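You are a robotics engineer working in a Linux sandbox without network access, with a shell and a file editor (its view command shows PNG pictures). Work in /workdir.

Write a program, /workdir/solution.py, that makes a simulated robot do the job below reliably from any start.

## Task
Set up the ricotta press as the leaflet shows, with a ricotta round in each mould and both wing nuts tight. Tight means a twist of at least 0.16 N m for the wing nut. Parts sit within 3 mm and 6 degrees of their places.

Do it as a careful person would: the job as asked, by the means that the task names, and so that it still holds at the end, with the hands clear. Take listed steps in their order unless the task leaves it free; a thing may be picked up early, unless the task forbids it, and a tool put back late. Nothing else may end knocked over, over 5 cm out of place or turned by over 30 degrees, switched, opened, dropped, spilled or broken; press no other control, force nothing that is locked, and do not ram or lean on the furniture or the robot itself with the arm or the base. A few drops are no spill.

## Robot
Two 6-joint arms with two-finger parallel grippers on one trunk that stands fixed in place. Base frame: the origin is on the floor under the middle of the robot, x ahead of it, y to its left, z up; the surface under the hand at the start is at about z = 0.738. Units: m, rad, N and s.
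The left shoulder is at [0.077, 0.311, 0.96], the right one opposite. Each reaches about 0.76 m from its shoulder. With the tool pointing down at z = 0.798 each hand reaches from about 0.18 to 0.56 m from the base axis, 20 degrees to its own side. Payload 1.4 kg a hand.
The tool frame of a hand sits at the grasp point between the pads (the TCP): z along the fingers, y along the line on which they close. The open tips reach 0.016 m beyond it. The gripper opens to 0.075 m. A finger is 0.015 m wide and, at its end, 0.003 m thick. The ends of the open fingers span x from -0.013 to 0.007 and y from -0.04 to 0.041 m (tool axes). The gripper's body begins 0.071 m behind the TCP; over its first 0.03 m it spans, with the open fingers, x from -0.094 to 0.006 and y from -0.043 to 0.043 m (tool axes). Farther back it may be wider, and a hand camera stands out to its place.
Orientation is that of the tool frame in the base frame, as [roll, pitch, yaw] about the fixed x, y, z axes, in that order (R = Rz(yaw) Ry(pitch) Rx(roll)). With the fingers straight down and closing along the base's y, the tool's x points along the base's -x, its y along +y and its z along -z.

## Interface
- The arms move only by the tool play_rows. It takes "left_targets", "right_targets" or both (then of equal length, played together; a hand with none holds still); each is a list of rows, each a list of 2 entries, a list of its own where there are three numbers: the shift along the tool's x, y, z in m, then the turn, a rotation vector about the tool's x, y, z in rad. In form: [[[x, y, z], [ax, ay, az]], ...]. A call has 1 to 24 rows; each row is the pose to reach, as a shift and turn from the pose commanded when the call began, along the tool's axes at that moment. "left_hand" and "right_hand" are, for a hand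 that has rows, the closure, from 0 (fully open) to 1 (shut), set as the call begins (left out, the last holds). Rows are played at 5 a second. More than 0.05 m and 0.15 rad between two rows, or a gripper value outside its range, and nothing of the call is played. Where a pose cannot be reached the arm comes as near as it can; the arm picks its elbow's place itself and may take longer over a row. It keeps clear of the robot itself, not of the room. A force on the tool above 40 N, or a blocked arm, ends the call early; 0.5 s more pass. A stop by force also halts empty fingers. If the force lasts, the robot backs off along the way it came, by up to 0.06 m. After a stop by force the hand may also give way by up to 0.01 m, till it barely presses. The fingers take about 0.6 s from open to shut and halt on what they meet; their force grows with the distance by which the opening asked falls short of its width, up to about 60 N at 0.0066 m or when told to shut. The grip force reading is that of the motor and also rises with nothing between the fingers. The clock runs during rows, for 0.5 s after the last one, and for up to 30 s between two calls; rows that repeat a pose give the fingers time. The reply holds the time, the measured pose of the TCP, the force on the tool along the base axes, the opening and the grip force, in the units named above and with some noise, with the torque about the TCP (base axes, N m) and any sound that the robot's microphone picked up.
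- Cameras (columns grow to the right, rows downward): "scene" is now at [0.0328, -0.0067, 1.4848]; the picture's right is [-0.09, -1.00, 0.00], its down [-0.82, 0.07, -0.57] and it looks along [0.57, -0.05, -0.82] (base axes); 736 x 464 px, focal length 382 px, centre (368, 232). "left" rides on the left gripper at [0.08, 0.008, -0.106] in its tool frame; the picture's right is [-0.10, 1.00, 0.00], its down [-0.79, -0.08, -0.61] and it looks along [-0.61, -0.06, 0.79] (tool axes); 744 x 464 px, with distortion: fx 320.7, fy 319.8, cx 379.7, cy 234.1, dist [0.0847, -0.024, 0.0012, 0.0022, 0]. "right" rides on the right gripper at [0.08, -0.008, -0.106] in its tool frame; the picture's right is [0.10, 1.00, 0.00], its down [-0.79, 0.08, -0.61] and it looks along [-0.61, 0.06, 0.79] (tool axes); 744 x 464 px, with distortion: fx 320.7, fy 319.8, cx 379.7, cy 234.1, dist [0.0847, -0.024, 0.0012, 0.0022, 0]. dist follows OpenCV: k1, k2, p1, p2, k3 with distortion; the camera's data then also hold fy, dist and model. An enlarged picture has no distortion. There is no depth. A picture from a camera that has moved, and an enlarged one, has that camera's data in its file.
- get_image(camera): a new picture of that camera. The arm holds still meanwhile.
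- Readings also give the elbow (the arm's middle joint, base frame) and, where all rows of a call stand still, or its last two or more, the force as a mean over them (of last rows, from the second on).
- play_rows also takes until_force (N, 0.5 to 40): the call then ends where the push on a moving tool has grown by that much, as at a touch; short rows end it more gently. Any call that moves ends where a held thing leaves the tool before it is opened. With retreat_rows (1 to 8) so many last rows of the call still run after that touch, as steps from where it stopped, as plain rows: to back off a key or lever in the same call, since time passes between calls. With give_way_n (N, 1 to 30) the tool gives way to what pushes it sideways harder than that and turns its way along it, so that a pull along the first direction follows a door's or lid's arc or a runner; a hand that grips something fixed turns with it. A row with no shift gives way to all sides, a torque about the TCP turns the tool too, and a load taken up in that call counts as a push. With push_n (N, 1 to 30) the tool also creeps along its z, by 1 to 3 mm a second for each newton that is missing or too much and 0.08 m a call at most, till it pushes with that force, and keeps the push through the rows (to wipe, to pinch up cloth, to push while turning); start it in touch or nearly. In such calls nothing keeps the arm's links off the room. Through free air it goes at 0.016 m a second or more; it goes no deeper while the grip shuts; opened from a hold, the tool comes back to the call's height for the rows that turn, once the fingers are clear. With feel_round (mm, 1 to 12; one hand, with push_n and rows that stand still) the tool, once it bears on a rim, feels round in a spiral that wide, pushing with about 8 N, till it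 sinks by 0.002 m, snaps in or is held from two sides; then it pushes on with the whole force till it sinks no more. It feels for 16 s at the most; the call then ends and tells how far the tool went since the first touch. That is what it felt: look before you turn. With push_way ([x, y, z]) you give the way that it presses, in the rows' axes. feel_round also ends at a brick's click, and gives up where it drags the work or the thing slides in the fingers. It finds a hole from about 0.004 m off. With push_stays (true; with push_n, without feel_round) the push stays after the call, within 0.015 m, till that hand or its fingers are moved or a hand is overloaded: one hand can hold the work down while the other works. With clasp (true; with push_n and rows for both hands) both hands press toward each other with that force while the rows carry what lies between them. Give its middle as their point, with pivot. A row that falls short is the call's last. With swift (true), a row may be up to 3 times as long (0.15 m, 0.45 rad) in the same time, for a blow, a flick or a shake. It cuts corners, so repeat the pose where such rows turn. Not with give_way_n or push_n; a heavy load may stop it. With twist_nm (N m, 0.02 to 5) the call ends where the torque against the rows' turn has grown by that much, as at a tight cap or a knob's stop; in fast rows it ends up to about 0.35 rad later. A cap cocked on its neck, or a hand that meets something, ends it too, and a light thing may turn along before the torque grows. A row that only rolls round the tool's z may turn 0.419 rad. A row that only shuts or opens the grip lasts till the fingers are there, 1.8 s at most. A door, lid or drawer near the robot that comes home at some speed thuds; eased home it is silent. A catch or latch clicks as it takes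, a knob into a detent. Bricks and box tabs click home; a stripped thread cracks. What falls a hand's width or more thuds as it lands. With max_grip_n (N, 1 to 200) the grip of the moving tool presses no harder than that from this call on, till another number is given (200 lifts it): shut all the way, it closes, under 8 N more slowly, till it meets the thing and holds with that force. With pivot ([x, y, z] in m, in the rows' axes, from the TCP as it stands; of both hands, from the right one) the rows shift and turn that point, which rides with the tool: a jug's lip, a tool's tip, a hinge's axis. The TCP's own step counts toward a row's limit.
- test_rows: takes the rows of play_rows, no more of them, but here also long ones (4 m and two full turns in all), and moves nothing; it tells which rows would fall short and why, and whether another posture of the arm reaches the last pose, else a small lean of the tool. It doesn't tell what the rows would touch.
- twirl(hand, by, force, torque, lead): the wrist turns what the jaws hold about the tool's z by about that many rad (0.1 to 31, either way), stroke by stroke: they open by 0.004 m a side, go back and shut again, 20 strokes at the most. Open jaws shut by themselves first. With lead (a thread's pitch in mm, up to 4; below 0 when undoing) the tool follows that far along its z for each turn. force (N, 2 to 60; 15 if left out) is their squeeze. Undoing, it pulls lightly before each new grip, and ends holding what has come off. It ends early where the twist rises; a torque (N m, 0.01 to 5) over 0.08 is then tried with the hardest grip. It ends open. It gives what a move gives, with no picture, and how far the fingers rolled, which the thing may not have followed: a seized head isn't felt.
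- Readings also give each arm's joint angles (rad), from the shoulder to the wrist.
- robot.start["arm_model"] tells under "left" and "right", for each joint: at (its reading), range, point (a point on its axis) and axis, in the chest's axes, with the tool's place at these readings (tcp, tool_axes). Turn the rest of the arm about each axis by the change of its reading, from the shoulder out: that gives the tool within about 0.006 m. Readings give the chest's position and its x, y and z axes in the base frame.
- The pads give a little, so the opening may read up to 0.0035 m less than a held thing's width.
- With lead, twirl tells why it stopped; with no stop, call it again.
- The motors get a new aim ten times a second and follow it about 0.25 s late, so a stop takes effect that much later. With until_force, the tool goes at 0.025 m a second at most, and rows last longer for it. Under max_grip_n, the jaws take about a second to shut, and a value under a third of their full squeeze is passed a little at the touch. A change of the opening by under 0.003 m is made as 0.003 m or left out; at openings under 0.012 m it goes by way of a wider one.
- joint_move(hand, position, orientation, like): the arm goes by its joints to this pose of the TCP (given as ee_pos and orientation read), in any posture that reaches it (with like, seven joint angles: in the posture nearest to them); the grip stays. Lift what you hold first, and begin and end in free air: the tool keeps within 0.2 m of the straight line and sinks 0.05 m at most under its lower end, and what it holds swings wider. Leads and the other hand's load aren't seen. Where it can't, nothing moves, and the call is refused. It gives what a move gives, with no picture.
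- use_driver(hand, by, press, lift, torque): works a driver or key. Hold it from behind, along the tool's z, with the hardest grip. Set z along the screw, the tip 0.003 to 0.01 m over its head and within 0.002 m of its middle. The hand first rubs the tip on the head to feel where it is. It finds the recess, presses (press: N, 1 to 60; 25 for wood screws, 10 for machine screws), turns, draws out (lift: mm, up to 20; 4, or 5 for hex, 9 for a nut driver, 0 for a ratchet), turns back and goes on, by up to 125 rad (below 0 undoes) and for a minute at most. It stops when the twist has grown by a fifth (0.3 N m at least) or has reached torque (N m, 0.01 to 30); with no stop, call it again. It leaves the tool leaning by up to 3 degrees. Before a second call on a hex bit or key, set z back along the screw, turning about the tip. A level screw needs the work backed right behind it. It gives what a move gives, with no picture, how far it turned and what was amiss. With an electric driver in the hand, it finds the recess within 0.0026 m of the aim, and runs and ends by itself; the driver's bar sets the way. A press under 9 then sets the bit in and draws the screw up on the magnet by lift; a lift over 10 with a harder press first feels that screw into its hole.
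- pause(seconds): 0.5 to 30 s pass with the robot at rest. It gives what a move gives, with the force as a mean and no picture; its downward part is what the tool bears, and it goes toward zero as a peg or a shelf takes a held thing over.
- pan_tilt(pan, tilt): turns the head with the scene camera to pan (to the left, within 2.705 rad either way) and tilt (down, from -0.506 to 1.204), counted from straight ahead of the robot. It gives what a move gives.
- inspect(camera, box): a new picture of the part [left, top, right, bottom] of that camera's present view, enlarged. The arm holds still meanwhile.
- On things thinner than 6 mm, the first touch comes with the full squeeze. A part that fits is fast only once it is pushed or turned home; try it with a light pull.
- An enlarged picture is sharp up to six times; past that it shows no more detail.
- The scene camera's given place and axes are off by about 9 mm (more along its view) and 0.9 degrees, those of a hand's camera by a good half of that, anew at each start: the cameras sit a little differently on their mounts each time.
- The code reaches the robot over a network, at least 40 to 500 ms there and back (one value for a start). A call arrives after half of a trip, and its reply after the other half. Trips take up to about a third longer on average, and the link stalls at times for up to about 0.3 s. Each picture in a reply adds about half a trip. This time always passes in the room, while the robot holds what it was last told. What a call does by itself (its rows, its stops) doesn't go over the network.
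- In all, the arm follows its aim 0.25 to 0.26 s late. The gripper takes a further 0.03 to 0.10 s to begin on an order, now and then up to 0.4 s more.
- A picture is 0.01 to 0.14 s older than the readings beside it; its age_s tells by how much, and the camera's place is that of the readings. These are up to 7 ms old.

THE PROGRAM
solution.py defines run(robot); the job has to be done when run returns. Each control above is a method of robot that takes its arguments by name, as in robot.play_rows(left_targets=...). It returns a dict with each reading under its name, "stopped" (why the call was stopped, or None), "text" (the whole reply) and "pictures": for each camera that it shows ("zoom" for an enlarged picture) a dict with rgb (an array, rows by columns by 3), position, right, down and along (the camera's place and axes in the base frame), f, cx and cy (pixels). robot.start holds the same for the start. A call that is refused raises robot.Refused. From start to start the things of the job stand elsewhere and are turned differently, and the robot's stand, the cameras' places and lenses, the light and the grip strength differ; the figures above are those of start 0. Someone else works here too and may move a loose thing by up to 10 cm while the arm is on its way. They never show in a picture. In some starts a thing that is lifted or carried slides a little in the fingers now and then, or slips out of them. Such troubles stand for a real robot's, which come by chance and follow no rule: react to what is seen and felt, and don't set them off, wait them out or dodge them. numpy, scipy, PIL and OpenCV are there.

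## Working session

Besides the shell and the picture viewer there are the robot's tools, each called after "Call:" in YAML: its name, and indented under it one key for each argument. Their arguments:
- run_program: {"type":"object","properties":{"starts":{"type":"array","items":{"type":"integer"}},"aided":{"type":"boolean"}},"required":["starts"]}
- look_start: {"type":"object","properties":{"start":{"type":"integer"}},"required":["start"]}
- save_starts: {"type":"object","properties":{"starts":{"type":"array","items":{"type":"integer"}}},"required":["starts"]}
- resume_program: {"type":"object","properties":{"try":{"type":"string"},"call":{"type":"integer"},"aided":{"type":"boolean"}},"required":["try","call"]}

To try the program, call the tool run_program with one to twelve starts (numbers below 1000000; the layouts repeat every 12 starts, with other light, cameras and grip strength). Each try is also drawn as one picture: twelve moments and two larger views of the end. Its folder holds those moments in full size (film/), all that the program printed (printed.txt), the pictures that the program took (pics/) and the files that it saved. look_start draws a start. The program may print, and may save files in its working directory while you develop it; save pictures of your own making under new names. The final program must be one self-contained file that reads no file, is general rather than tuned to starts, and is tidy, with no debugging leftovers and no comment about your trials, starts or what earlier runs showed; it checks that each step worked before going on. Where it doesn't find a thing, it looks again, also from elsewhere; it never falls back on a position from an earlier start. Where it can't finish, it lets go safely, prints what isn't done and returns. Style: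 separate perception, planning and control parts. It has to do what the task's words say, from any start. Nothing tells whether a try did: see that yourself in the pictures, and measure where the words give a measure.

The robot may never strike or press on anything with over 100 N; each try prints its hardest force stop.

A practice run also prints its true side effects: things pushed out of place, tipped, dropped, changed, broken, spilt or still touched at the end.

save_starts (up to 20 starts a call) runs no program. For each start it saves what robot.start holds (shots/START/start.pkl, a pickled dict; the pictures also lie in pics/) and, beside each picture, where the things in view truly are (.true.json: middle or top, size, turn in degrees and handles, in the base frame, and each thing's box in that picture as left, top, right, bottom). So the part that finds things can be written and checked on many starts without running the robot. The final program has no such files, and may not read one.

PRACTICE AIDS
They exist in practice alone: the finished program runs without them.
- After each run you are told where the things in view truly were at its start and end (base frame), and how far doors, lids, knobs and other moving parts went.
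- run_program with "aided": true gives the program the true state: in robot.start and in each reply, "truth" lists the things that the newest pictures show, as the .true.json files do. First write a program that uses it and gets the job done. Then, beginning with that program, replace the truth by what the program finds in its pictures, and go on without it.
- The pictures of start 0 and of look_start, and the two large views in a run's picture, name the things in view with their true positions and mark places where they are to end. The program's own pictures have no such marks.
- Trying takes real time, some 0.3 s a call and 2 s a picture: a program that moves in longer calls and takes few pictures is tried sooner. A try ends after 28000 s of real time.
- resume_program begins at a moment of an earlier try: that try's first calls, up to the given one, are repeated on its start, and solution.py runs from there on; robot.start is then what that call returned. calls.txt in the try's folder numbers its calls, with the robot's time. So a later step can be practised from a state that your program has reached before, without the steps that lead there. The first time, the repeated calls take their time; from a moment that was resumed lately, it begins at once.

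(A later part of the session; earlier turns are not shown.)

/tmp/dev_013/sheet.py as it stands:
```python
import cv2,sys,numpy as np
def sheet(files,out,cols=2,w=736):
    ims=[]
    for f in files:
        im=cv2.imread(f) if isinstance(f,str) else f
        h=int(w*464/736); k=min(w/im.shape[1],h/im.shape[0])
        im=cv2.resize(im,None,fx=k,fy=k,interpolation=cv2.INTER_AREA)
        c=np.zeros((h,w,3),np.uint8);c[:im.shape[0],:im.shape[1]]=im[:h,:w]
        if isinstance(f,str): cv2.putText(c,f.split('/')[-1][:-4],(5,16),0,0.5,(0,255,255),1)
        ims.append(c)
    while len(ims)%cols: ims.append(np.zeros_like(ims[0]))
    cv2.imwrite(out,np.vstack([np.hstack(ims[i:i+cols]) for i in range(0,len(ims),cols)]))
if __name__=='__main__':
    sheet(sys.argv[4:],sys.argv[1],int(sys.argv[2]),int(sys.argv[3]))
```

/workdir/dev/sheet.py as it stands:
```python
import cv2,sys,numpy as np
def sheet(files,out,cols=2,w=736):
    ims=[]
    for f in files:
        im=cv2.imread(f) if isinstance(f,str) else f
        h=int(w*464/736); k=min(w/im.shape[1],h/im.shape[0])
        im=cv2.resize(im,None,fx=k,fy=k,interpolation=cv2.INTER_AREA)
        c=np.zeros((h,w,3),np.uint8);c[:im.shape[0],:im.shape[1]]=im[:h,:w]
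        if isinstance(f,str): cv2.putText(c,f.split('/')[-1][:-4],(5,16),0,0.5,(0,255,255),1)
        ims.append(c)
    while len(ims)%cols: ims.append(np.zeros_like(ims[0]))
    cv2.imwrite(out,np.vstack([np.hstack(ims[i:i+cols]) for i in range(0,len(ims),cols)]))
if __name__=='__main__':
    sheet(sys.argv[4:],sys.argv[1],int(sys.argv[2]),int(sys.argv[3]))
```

Call:
run_program:
  starts: [108,109,110,111,112,113,114,115,116,117,118,119]
  aided: true

```text
start 108: the program ran to its end; ended at 1594 s after 842 calls; force stops 0; side effects: none; picture: runs/017_start108/film.png
truly, at the start (base frame, m): press base middle [0.494, -0.077, 0.819], turned 61.0 degrees; cheese mould middle [0.64, 0.278, 0.77], turned -85.0 degrees; ricotta round middle [0.544, 0.269, 0.762], turned -85.0 degrees; wooden follower middle [0.448, 0.26, 0.765], turned -85.0 degrees; rod spacer middle [0.513, -0.392, 0.751], turned -99.0 degrees; cheese mould middle [0.648, 0.193, 0.77], turned -85.0 degrees; ricotta round middle [0.552, 0.184, 0.762], turned -85.0 degrees; wooden follower middle [0.455, 0.175, 0.765], turned -85.0 degrees; rod spacer middle [0.576, -0.402, 0.751], turned -99.0 degrees; pressing bar middle [0.489, -0.322, 0.75], turned -9.0 degrees; wing nut middle [0.445, -0.381, 0.752], turned -99.0 degrees; wing nut middle [0.381, -0.372, 0.752], turned -99.0 degrees; press bar tray middle [0.483, -0.357, 0.744], turned -99.0 degrees
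truly, at the end (base frame, m): press base middle [0.384, -0.018, 0.819], turned 84.0 degrees; cheese mould middle [0.382, 0.018, 0.79], turned -51.0 degrees; wooden follower middle [0.373, -0.053, 0.829], turned -175.0 degrees; rod spacer middle [0.388, 0.074, 0.876], turned -25.0 degrees; cheese mould middle [0.373, -0.054, 0.79], turned -141.0 degrees; ricotta round middle [0.372, -0.053, 0.786], turned -119.0 degrees; wooden follower middle [0.382, 0.018, 0.829], turned -156.0 degrees; rod spacer middle [0.368, -0.11, 0.876], turned -59.0 degrees; pressing bar middle [0.378, -0.017, 0.86], turned 84.0 degrees; wing nut middle [0.388, 0.074, 0.896], turned 94.0 degrees; wing nut middle [0.368, -0.109, 0.896], turned 175.0 degrees; press bar tray middle [0.483, -0.357, 0.744], turned -99.0 degrees
END {-1: np.float64(0.5499999999999999), 1: np.float64(0.6100000000000001)}

start 109: the program ran to its end; ended at 1491 s after 809 calls; force stops 0; side effects: none; picture: runs/017_start109/film.png
truly, at the start (base frame, m): press base middle [0.501, 0.029, 0.833], turned -78.0 degrees; cheese mould middle [0.606, 0.34, 0.777], turned -90.0 degrees; ricotta round middle [0.507, 0.34, 0.768], turned -90.0 degrees; wooden follower middle [0.407, 0.34, 0.772], turned -90.0 degrees; rod spacer middle [0.499, -0.28, 0.755], turned -106.0 degrees; cheese mould middle [0.606, 0.248, 0.777], turned -90.0 degrees; ricotta round middle [0.507, 0.247, 0.768], turned -90.0 degrees; wooden follower middle [0.408, 0.247, 0.772], turned -90.0 degrees; rod spacer middle [0.563, -0.299, 0.755], turned -106.0 degrees; pressing bar middle [0.482, -0.21, 0.753], turned -16.0 degrees; wing nut middle [0.43, -0.261, 0.757], turned -106.0 degrees; wing nut middle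 [0.366, -0.242, 0.757], turned -106.0 degrees; curd tray middle [0.507, 0.294, 0.747], turned -90.0 degrees; press bar tray middle [0.472, -0.243, 0.747], turned -106.0 degrees
truly, at the end (base frame, m): press base middle [0.363, 0.031, 0.833], turned -87.0 degrees; cheese mould middle [0.372, -0.011, 0.8], turned -153.0 degrees; ricotta round middle [0.369, 0.075, 0.796], turned -131.0 degrees; wooden follower middle [0.372, -0.012, 0.845], turned 172.0 degrees; rod spacer middle [0.364, 0.137, 0.899], turned -53.0 degrees; cheese mould middle [0.367, 0.074, 0.8], turned -45.0 degrees; ricotta round middle [0.371, -0.011, 0.796], turned -113.0 degrees; wooden follower middle [0.368, 0.074, 0.845], turned -118.0 degrees; rod spacer middle [0.376, -0.073, 0.899], turned -70.0 degrees; pressing bar middle [0.37, 0.033, 0.88], turned 93.0 degrees; wing nut middle [0.376, -0.073, 0.922], turned 77.0 degrees; wing nut middle [0.364, 0.137, 0.922], turned 21.0 degrees; press bar tray middle [0.474, -0.244, 0.747], turned -106.0 degrees; curd tray middle [0.507, 0.294, 0.747], turned -90.0 degrees
END {-1: np.float64(0.5599999999999999), 1: np.float64(0.46)}

start 110: the program ran to its end; ended at 1686 s after 925 calls; force stops 0; side effects: none; picture: runs/017_start110/film.png
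truly, at the start (base frame, m): press base middle [0.535, -0.015, 0.839], turned 149.0 degrees; cheese mould middle [0.667, 0.278, 0.782], turned -110.0 degrees; ricotta round middle [0.573, 0.313, 0.773], turned -110.0 degrees; wooden follower middle [0.479, 0.348, 0.776], turned -110.0 degrees; rod spacer middle [0.558, -0.307, 0.76], turned -86.0 degrees; cheese mould middle [0.637, 0.197, 0.782], turned -110.0 degrees; ricotta round middle [0.543, 0.232, 0.773], turned -110.0 degrees; wooden follower middle [0.449, 0.267, 0.776], turned -110.0 degrees; rod spacer middle [0.622, -0.302, 0.76], turned -86.0 degrees; pressing bar middle [0.518, -0.242, 0.758], turned 4.0 degrees; wing nut middle [0.488, -0.311, 0.761], turned -86.0 degrees; wing nut middle [0.424, -0.316, 0.761], turned -86.0 degrees; curd tray middle [0.558, 0.273, 0.752], turned -110.0 degrees; press bar tray middle [0.521, -0.278, 0.752], turned -86.0 degrees
truly, at the end (base frame, m): press base middle [0.397, -0.007, 0.839], turned 87.0 degrees; cheese mould middle [0.388, -0.049, 0.805], turned -124.0 degrees; ricotta round middle [0.392, 0.037, 0.801], turned -166.0 degrees; wooden follower middle [0.388, -0.049, 0.851], turned -179.0 degrees; rod spacer middle [0.396, 0.099, 0.905], turned -34.0 degrees; cheese mould middle [0.393, 0.036, 0.805], turned -50.0 degrees; ricotta round middle [0.388, -0.05, 0.801], turned -163.0 degrees; wooden follower middle [0.393, 0.035, 0.851], turned -145.0 degrees; rod spacer middle [0.384, -0.112, 0.905], turned -55.0 degrees; pressing bar middle [0.39, -0.007, 0.886], turned 87.0 degrees; wing nut middle [0.396, 0.1, 0.928], turned -167.0 degrees; wing nut middle [0.384, -0.112, 0.928], turned 173.0 degrees; press bar tray middle [0.521, -0.278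, 0.752], turned -86.0 degrees
Trouble: the round is not where it was.
END {-1: np.float64(0.6599999999999999), 1: np.float64(0.51)}

start 111: the program ran to its end; ended at 791 s after 382 calls; force stops 0; side effects: none; picture: runs/017_start111/film.png
truly, at the start (base frame, m): press base middle [0.453, 0.01, 0.836], turned 71.0 degrees; cheese mould middle [0.581, 0.341, 0.778], turned -103.0 degrees; ricotta round middle [0.491, 0.362, 0.77], turned -103.0 degrees; wooden follower middle [0.401, 0.382, 0.773], turned -103.0 degrees; rod spacer middle [0.474, -0.283, 0.757], turned -102.0 degrees; cheese mould middle [0.562, 0.254, 0.778], turned -103.0 degrees; ricotta round middle [0.471, 0.274, 0.77], turned -103.0 degrees; wooden follower middle [0.381, 0.295, 0.773], turned -103.0 degrees; rod spacer middle [0.542, -0.298, 0.757], turned -102.0 degrees; pressing bar middle [0.451, -0.214, 0.755], turned -12.0 degrees; wing nut middle [0.401, -0.267, 0.758], turned -102.0 degrees; wing nut middle [0.333, -0.252, 0.758], turned -102.0 degrees; press bar tray middle [0.444, -0.247, 0.748], turned -102.0 degrees; curd tray middle [0.481, 0.318, 0.748], turned -103.0 degrees
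truly, at the end (base frame, m): press base middle [0.395, 0.039, 0.836], turned 98.0 degrees; cheese mould middle [0.394, -0.005, 0.802], turned 156.0 degrees; ricotta round middle [0.396, -0.006, 0.798], turned 179.0 degrees; wooden follower middle [0.394, -0.006, 0.848], turned -174.0 degrees; rod spacer middle [0.474, -0.283, 0.757], turned -102.0 degrees; cheese mould middle [0.382, 0.081, 0.802], turned -146.0 degrees; wooden follower middle [0.383, 0.08, 0.848], turned -136.0 degrees; rod spacer middle [0.542, -0.298, 0.757], turned -102.0 degrees; pressing bar middle [0.388, 0.038, 0.893], turned 97.0 degrees; wing nut middle [0.401, -0.267, 0.758], turned -102.0 degrees; wing nut middle [0.333, -0.252, 0.758], turned -102.0 degrees; press bar tray middle [0.444, -0.247, 0.748], turned -102.0 degrees; curd tray middle [0.481, 0.318, 0.748], turned -103.0 degrees
Trouble: the bar does not sit in its seat.
Trouble: no bar is to be seen.
Trouble: no bar is to be seen.
Trouble: no bar is to be seen.
END {}

start 112: the program ran to its end; ended at 554 s after 325 calls; force stops 0; side effects: none; picture: runs/017_start112/film.png
truly, at the start (base frame, m): press base middle [0.509, 0.125, 0.836], turned -51.0 degrees; cheese mould middle [0.58, 0.46, 0.783], turned -99.0 degrees; ricotta round middle [0.49, 0.475, 0.774], turned -99.0 degrees; wooden follower middle [0.4, 0.489, 0.777], turned -99.0 degrees; rod spacer middle [0.579, -0.171, 0.762], turned -84.0 degrees; cheese mould middle [0.564, 0.367, 0.783], turned -99.0 degrees; ricotta round middle [0.475, 0.382, 0.774], turned -99.0 degrees; wooden follower middle [0.385, 0.397, 0.777], turned -99.0 degrees; rod spacer middle [0.647, -0.164, 0.762], turned -84.0 degrees; pressing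 bar middle [0.536, -0.107, 0.76], turned 6.0 degrees; wing nut middle [0.505, -0.178, 0.763], turned -84.0 degrees; wing nut middle [0.437, -0.185, 0.763], turned -84.0 degrees; curd tray middle [0.482, 0.428, 0.754], turned -99.0 degrees; press bar tray middle [0.539, -0.143, 0.754], turned -84.0 degrees
truly, at the end (base frame, m): press base middle [0.37, 0.143, 0.836], turned -87.0 degrees; cheese mould middle [0.38, 0.102, 0.805], turned 178.0 degrees; ricotta round middle [0.376, 0.183, 0.801], turned -157.0 degrees; wooden follower middle [0.4, 0.489, 0.778], turned -99.0 degrees; rod spacer middle [0.579, -0.171, 0.762], turned -84.0 degrees; cheese mould middle [0.375, 0.183, 0.805], turned -52.0 degrees; ricotta round middle [0.5, 0.27, 0.78], turned -89.0 degrees; wooden follower middle [0.385, 0.397, 0.778], turned -99.0 degrees; rod spacer middle [0.647, -0.164, 0.762], turned -84.0 degrees; pressing bar middle [0.536, -0.107, 0.76], turned 6.0 degrees; wing nut middle [0.505, -0.178, 0.763], turned -84.0 degrees; wing nut middle [0.437, -0.185, 0.763], turned -84.0 degrees; curd tray middle [0.482, 0.428, 0.754], turned -99.0 degrees
Trouble: the left arm stopped in row 13 (left hand): the held thing left the tool; the commanded pose is now the measured one.
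Trouble: no round is to be seen.
Trouble: no round is to be seen.
Trouble: no round is to be seen.
END {}

start 113: the program ran to its end; ended at 1546 s after 807 calls; force stops 0; side effects: none; picture: runs/017_start113/film.png
truly, at the start (base frame, m): press base middle [0.471, 0.001, 0.816], turned 20.0 degrees; cheese mould middle [0.628, 0.295, 0.765], turned -90.0 degrees; ricotta round middle [0.536, 0.295, 0.757], turned -90.0 degrees; wooden follower middle [0.445, 0.294, 0.76], turned -90.0 degrees; rod spacer middle [0.502, -0.299, 0.746], turned -90.0 degrees; cheese mould middle [0.628, 0.196, 0.765], turned -90.0 degrees; ricotta round middle [0.536, 0.196, 0.757], turned -90.0 degrees; wooden follower middle [0.445, 0.196, 0.76], turned -90.0 degrees; rod spacer middle [0.567, -0.298, 0.746], turned -90.0 degrees; pressing bar middle [0.466, -0.237, 0.744], turned 0.0 degrees; wing nut middle [0.432, -0.299, 0.747], turned -90.0 degrees; wing nut middle [0.367, -0.299, 0.747], turned -90.0 degrees; curd tray middle [0.536, 0.245, 0.738], turned -90.0 degrees; press bar tray middle [0.467, -0.27, 0.738], turned -90.0 degrees
truly, at the end (base frame, m): press base middle [0.386, 0.01, 0.816], turned 84.0 degrees; cheese mould middle [0.384, 0.049, 0.786], turned -79.0 degrees; ricotta round middle [0.376, -0.027, 0.782], turned -44.0 degrees; wooden follower middle [0.384, 0.05, 0.827], turned -126.0 degrees; rod spacer middle [0.369, -0.084, 0.876], turned -60.0 degrees; cheese mould middle [0.375, -0.027, 0.786], turned -154.0 degrees; ricotta round middle [0.385, 0.049, 0.782], turned -146.0 degrees; wooden follower middle [0.376, -0.027, 0.827], turned -166.0 degrees; rod spacer middle [0.39, 0.106, 0.876], turned -39.0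 degrees; pressing bar middle [0.379, 0.012, 0.859], turned 84.0 degrees; wing nut middle [0.39, 0.107, 0.897], turned -66.0 degrees; wing nut middle [0.37, -0.084, 0.897], turned -78.0 degrees; press bar tray middle [0.469, -0.27, 0.738], turned -90.0 degrees
Trouble: the left arm stopped in row 6 (left hand): the held thing left the tool; the commanded pose is now the measured one.
END {-1: np.float64(0.29000000000000004), 1: np.float64(0.38)}

start 114: the program ran to its end; ended at 2024 s after 1061 calls; force stops 0; side effects: none; picture: runs/017_start114/film.png
truly, at the start (base frame, m): press base middle [0.493, -0.075, 0.827], turned -102.0 degrees; cheese mould middle [0.623, 0.221, 0.771], turned -94.0 degrees; ricotta round middle [0.528, 0.228, 0.763], turned -94.0 degrees; wooden follower middle [0.433, 0.234, 0.766], turned -94.0 degrees; rod spacer middle [0.505, -0.389, 0.75], turned -92.0 degrees; cheese mould middle [0.616, 0.129, 0.771], turned -94.0 degrees; ricotta round middle [0.521, 0.135, 0.763], turned -94.0 degrees; wooden follower middle [0.426, 0.142, 0.766], turned -94.0 degrees; rod spacer middle [0.569, -0.391, 0.75], turned -92.0 degrees; pressing bar middle [0.473, -0.326, 0.748], turned -2.0 degrees; wing nut middle [0.436, -0.386, 0.751], turned -92.0 degrees; wing nut middle [0.372, -0.384, 0.751], turned -92.0 degrees; press bar tray middle [0.472, -0.359, 0.742], turned -92.0 degrees; curd tray middle [0.525, 0.182, 0.742], turned -94.0 degrees; leaflet middle [0.782, -0.081, 0.868], turned -98.0 degrees
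truly, at the end (base frame, m): press base middle [0.365, -0.049, 0.827], turned -95.0 degrees; cheese mould middle [0.376, -0.008, 0.794], turned -52.0 degrees; wooden follower middle [0.376, -0.008, 0.839], turned -129.0 degrees; rod spacer middle [0.363, -0.154, 0.893], turned -57.0 degrees; cheese mould middle [0.368, -0.091, 0.794], turned 176.0 degrees; ricotta round middle [0.368, -0.09, 0.79], turned -130.0 degrees; wooden follower middle [0.367, -0.091, 0.839], turned -138.0 degrees; rod spacer middle [0.381, 0.055, 0.893], turned -19.0 degrees; pressing bar middle [0.372, -0.049, 0.874], turned 85.0 degrees; wing nut middle [0.363, -0.155, 0.916], turned -112.0 degrees; wing nut middle [0.381, 0.055, 0.916], turned -45.0 degrees; press bar tray middle [0.475, -0.359, 0.742], turned -92.0 degrees
Trouble: the round does not go into its seat.
END {-1: np.float64(0.69), 1: np.float64(0.44)}

start 115: the program ran to its end; ended at 1082 s after 669 calls; force stops 0; side effects: rp spacer is still touched; picture: runs/017_start115/film.png
truly, at the start (base frame, m): press base middle [0.447, -0.099, 0.825], turned 166.0 degrees; cheese mould middle [0.572, 0.218, 0.768], turned -92.0 degrees; ricotta round middle [0.477, 0.221, 0.76], turned -92.0 degrees; wooden follower middle [0.383, 0.225, 0.763], turned -92.0 degrees; rod spacer middle [0.456, -0.381, 0.747], turned -90.0 degrees; cheese mould middle [0.569, 0.13, 0.768], turned -92.0 degrees; ricotta round middle [0.474, 0.134, 0.76], turned -92.0 degrees; wooden follower middle [0.38, 0.137, 0.763], turned -92.0 degrees; rod spacer middle [0.523, -0.381, 0.747], turned -90.0 degrees; pressing bar middle [0.42, -0.313, 0.745], turned 0.0 degrees; wing nut middle [0.384, -0.381, 0.748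], turned -90.0 degrees; wing nut middle [0.317, -0.382, 0.748], turned -90.0 degrees; press bar tray middle [0.42, -0.35, 0.739], turned -90.0 degrees; curd tray middle [0.476, 0.177, 0.738], turned -92.0 degrees
truly, at the end (base frame, m): press base middle [0.319, -0.095, 0.825], turned 82.0 degrees; cheese mould middle [0.318, -0.053, 0.792], turned -151.0 degrees; ricotta round middle [0.307, -0.135, 0.787], turned 158.0 degrees; wooden follower middle [0.318, -0.053, 0.837], turned -122.0 degrees; rod spacer middle [0.175, -0.47, 1.0], turned -52.0 degrees; cheese mould middle [0.306, -0.135, 0.792], turned -150.0 degrees; ricotta round middle [0.318, -0.053, 0.787], turned -124.0 degrees; wooden follower middle [0.306, -0.134, 0.837], turned -143.0 degrees; rod spacer middle [0.296, -0.198, 0.886], turned -60.0 degrees; pressing bar middle [0.312, -0.094, 0.876], turned 82.0 degrees; wing nut middle [0.384, -0.381, 0.748], turned -90.0 degrees; wing nut middle [0.317, -0.382, 0.748], turned -90.0 degrees; press bar tray middle [0.42, -0.35, 0.739], turned -90.0 degrees
Trouble: the follower and its neighbours are not where they were.
Trouble: the spacer does not sit in its seat.
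Trouble: the spacer does not go into its seat.
Trouble: the spacer does not go into its seat.
END {}

start 116: the program ran to its end; ended at 654 s after 379 calls; force stops 0; side effects: none; picture: runs/017_start116/film.png
truly, at the start (base frame, m): press base middle [0.488, -0.076, 0.839], turned 92.0 degrees; cheese mould middle [0.612, 0.244, 0.782], turned -95.0 degrees; ricotta round middle [0.521, 0.251, 0.774], turned -95.0 degrees; wooden follower middle [0.429, 0.259, 0.777], turned -95.0 degrees; rod spacer middle [0.484, -0.383, 0.762], turned -86.0 degrees; cheese mould middle [0.605, 0.147, 0.782], turned -95.0 degrees; ricotta round middle [0.513, 0.154, 0.774], turned -95.0 degrees; wooden follower middle [0.421, 0.161, 0.777], turned -95.0 degrees; rod spacer middle [0.549, -0.378, 0.762], turned -86.0 degrees; pressing bar middle [0.445, -0.324, 0.76], turned 4.0 degrees; wing nut middle [0.414, -0.388, 0.763], turned -86.0 degrees; wing nut middle [0.349, -0.392, 0.763], turned -86.0 degrees; press bar tray middle [0.447, -0.357, 0.753], turned -86.0 degrees; curd tray middle [0.517, 0.203, 0.753], turned -95.0 degrees
truly, at the end (base frame, m): press base middle [0.38, -0.041, 0.839], turned 85.0 degrees; cheese mould middle [0.369, -0.081, 0.806], turned -140.0 degrees; wooden follower middle [0.378, 0.001, 0.851], turned -134.0 degrees; rod spacer middle [0.484, -0.383, 0.762], turned -86.0 degrees; cheese mould middle [0.377, 0.001, 0.806], turned -32.0 degrees; ricotta round middle [0.368, -0.08, 0.801], turned -128.0 degrees; wooden follower middle [0.369, -0.082, 0.851], turned -141.0 degrees; rod spacer middle [0.549, -0.378, 0.762], turned -86.0 degrees; pressing bar middle [0.374, -0.041, 0.894], turned 85.0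 degrees; wing nut middle [0.414, -0.388, 0.763], turned -86.0 degrees; wing nut middle [0.349, -0.392, 0.763], turned -86.0 degrees; press bar tray middle [0.447, -0.357, 0.753], turned -86.0 degrees
Trouble: the left hand finds no free way.
Trouble: the bar does not sit in its seat.
Trouble: no bar is to be seen.
Trouble: no bar is to be seen.
END {}

start 117: the program ran to its end; ended at 773 s after 429 calls; force stops 0; side effects: rp bar is still touched; picture: runs/017_start117/film.png
truly, at the start (base frame, m): press base middle [0.482, -0.056, 0.842], turned -96.0 degrees; cheese mould middle [0.574, 0.279, 0.785], turned -91.0 degrees; ricotta round middle [0.475, 0.282, 0.777], turned -91.0 degrees; wooden follower middle [0.376, 0.284, 0.78], turned -91.0 degrees; rod spacer middle [0.509, -0.331, 0.764], turned -98.0 degrees; cheese mould middle [0.572, 0.187, 0.785], turned -91.0 degrees; ricotta round middle [0.473, 0.189, 0.777], turned -91.0 degrees; wooden follower middle [0.374, 0.191, 0.78], turned -91.0 degrees; rod spacer middle [0.572, -0.34, 0.764], turned -98.0 degrees; pressing bar middle [0.483, -0.263, 0.762], turned -8.0 degrees; wing nut middle [0.44, -0.322, 0.765], turned -98.0 degrees; wing nut middle [0.376, -0.313, 0.765], turned -98.0 degrees; press bar tray middle [0.478, -0.297, 0.756], turned -98.0 degrees; curd tray middle [0.474, 0.235, 0.755], turned -91.0 degrees
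truly, at the end (base frame, m): press base middle [0.352, -0.02, 0.842], turned -91.0 degrees; cheese mould middle [0.361, 0.021, 0.809], turned -149.0 degrees; wooden follower middle [0.362, 0.021, 0.854], turned -133.0 degrees; cheese mould middle [0.359, -0.063, 0.809], turned -158.0 degrees; ricotta round middle [0.36, -0.065, 0.805], turned -158.0 degrees; wooden follower middle [0.36, -0.063, 0.854], turned -122.0 degrees; pressing bar middle [0.364, -0.021, 0.957], turned 88.0 degrees; wing nut middle [0.44, -0.32, 0.765], turned -98.0 degrees; press bar tray middle [0.479, -0.295, 0.756], turned -98.0 degrees; curd tray middle [0.474, 0.235, 0.755], turned -91.0 degrees; leaflet middle [0.769, -0.02, 0.882], turned -91.0 degrees
Trouble: the bar does not go into its seat.
^^
  File "/workdir/dev/dbg.py", line 60, in g
    r=f(s,*a,**k)
  File "/workdir/dev/p9_job.py", line 103, in recover
    self.survey()
    ~~~~~~~~~~~^^
  File "/workdir/dev/p9_job.py", line 26, in survey
    worker.park()
    ~~~~~~~~~~~^^
  File "/workdir/dev/p8_skills.py", line 27, in park
    self.hand.go(self.planner.route(self.hand, goal), 0.025 if self.hand.held else 0.032)
                 ~~~~~~~~~~~~~~~~~~^^^^^^^^^^^^^^^^^
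  File "/workdir/dev/p7_plan.py", line 172, in route
    raise Trouble(f"the {hand.side} hand finds no free way")
core.Trouble: the right hand finds no free way

start 118: the program ran to its end; ended at 1891 s after 1013 calls; force stops 0; side effects: none; picture: runs/017_start118/film.png
truly, at the start (base frame, m): press base middle [0.471, 0.014, 0.818], turned -62.0 degrees; cheese mould middle [0.525, 0.372, 0.766], turned -86.0 degrees; ricotta round middle [0.434, 0.366, 0.758], turned -86.0 degrees; wooden follower middle [0.343, 0.359, 0.761], turned -86.0 degrees; rod spacer middle [0.522, -0.281, 0.746], turned -89.0 degrees; cheese mould middle [0.532, 0.276, 0.766], turned -86.0 degrees; ricotta round middle [0.441, 0.27, 0.758], turned -86.0 degrees; wooden follower middle [0.35, 0.263, 0.761], turned -86.0 degrees; rod spacer middle [0.59, -0.279, 0.746], turned -89.0 degrees; pressing bar middle [0.483, -0.217, 0.744], turned 1.0 degrees; wing nut middle [0.448, -0.282, 0.747], turned -89.0 degrees; wing nut middle [0.379, -0.284, 0.747], turned -89.0 degrees; press bar tray middle [0.484, -0.252, 0.738], turned -89.0 degrees; curd tray middle [0.438, 0.318, 0.739], turned -86.0 degrees
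truly, at the end (base frame, m): press base middle [0.363, -0.013, 0.818], turned -97.0 degrees; cheese mould middle [0.374, 0.025, 0.787], turned -172.0 degrees; wooden follower middle [0.366, -0.052, 0.829], turned 163.0 degrees; rod spacer middle [0.358, -0.111, 0.879], turned 32.0 degrees; cheese mould middle [0.365, -0.053, 0.787], turned -149.0 degrees; ricotta round middle [0.365, -0.052, 0.783], turned -165.0 degrees; wooden follower middle [0.374, 0.025, 0.829], turned -123.0 degrees; rod spacer middle [0.381, 0.083, 0.879], turned -36.0 degrees; pressing bar middle [0.37, -0.013, 0.862], turned 84.0 degrees; wing nut middle [0.359, -0.111, 0.901], turned 81.0 degrees; wing nut middle [0.381, 0.084, 0.901], turned 101.0 degrees; curd tray middle [0.438, 0.318, 0.739], turned -86.0 degrees; press bar tray middle [0.485, -0.252, 0.738], turned -89.0 degrees
Trouble: the bar does not go into its seat.
Trouble: the bar does not go into its seat.
END {-1: np.float64(0.39), 1: np.float64(0.575)}

start 119: the program ran to its end; ended at 174 s after 91 calls; force stops 0; side effects: none; picture: runs/017_start119/film.png
truly, at the start (base frame, m): press base middle [0.566, -0.177, 0.833], turned -102.0 degrees; cheese mould middle [0.608, 0.15, 0.775], turned -107.0 degrees; ricotta round middle [0.516, 0.177, 0.766], turned -107.0 degrees; wooden follower middle [0.424, 0.205, 0.769], turned -107.0 degrees; rod spacer middle [0.485, -0.447, 0.753], turned -94.0 degrees; cheese mould middle [0.583, 0.065, 0.775], turned -107.0 degrees; ricotta round middle [0.491, 0.093, 0.766], turned -107.0 degrees; wooden follower middle [0.399, 0.121, 0.769], turned -107.0 degrees; rod spacer middle [0.545, -0.452, 0.753], turned -94.0 degrees; pressing bar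 middle [0.458, -0.38, 0.751], turned -4.0 degrees; wing nut middle [0.421, -0.442, 0.754], turned -94.0 degrees; wing nut middle [0.361, -0.438, 0.754], turned -94.0 degrees; press bar tray middle [0.455, -0.415, 0.744], turned -94.0 degrees; curd tray middle [0.503, 0.135, 0.744], turned -107.0 degrees
truly, at the end (base frame, m): press base middle [0.367, -0.077, 0.833], turned -90.0 degrees; cheese mould middle [0.608, 0.15, 0.775], turned -107.0 degrees; ricotta round middle [0.516, 0.177, 0.766], turned -107.0 degrees; wooden follower middle [0.424, 0.205, 0.769], turned -107.0 degrees; rod spacer middle [0.485, -0.447, 0.753], turned -94.0 degrees; cheese mould middle [0.583, 0.065, 0.775], turned -107.0 degrees; ricotta round middle [0.491, 0.093, 0.766], turned -107.0 degrees; wooden follower middle [0.399, 0.121, 0.769], turned -107.0 degrees; rod spacer middle [0.545, -0.452, 0.753], turned -94.0 degrees; pressing bar middle [0.458, -0.38, 0.751], turned -4.0 degrees; wing nut middle [0.421, -0.442, 0.754], turned -94.0 degrees; wing nut middle [0.361, -0.438, 0.754], turned -94.0 degrees; press bar tray middle [0.455, -0.415, 0.744], turned -94.0 degrees
Trouble: the right hand finds no free way.
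^^
  File "/workdir/dev/dbg.py", line 60, in g
    r=f(s,*a,**k)
  File "/workdir/dev/p9_job.py", line 103, in recover
    self.survey()
    ~~~~~~~~~~~^^
  File "/workdir/dev/p9_job.py", line 26, in survey
    worker.park()
    ~~~~~~~~~~~^^
  File "/workdir/dev/p8_skills.py", line 27, in park
    self.hand.go(self.planner.route(self.hand, goal), 0.025 if self.hand.held else 0.032)
                 ~~~~~~~~~~~~~~~~~~^^^^^^^^^^^^^^^^^
  File "/workdir/dev/p7_plan.py", line 172, in route
    raise Trouble(f"the {hand.side} hand finds no free way")
core.Trouble: the right hand finds no free way
```

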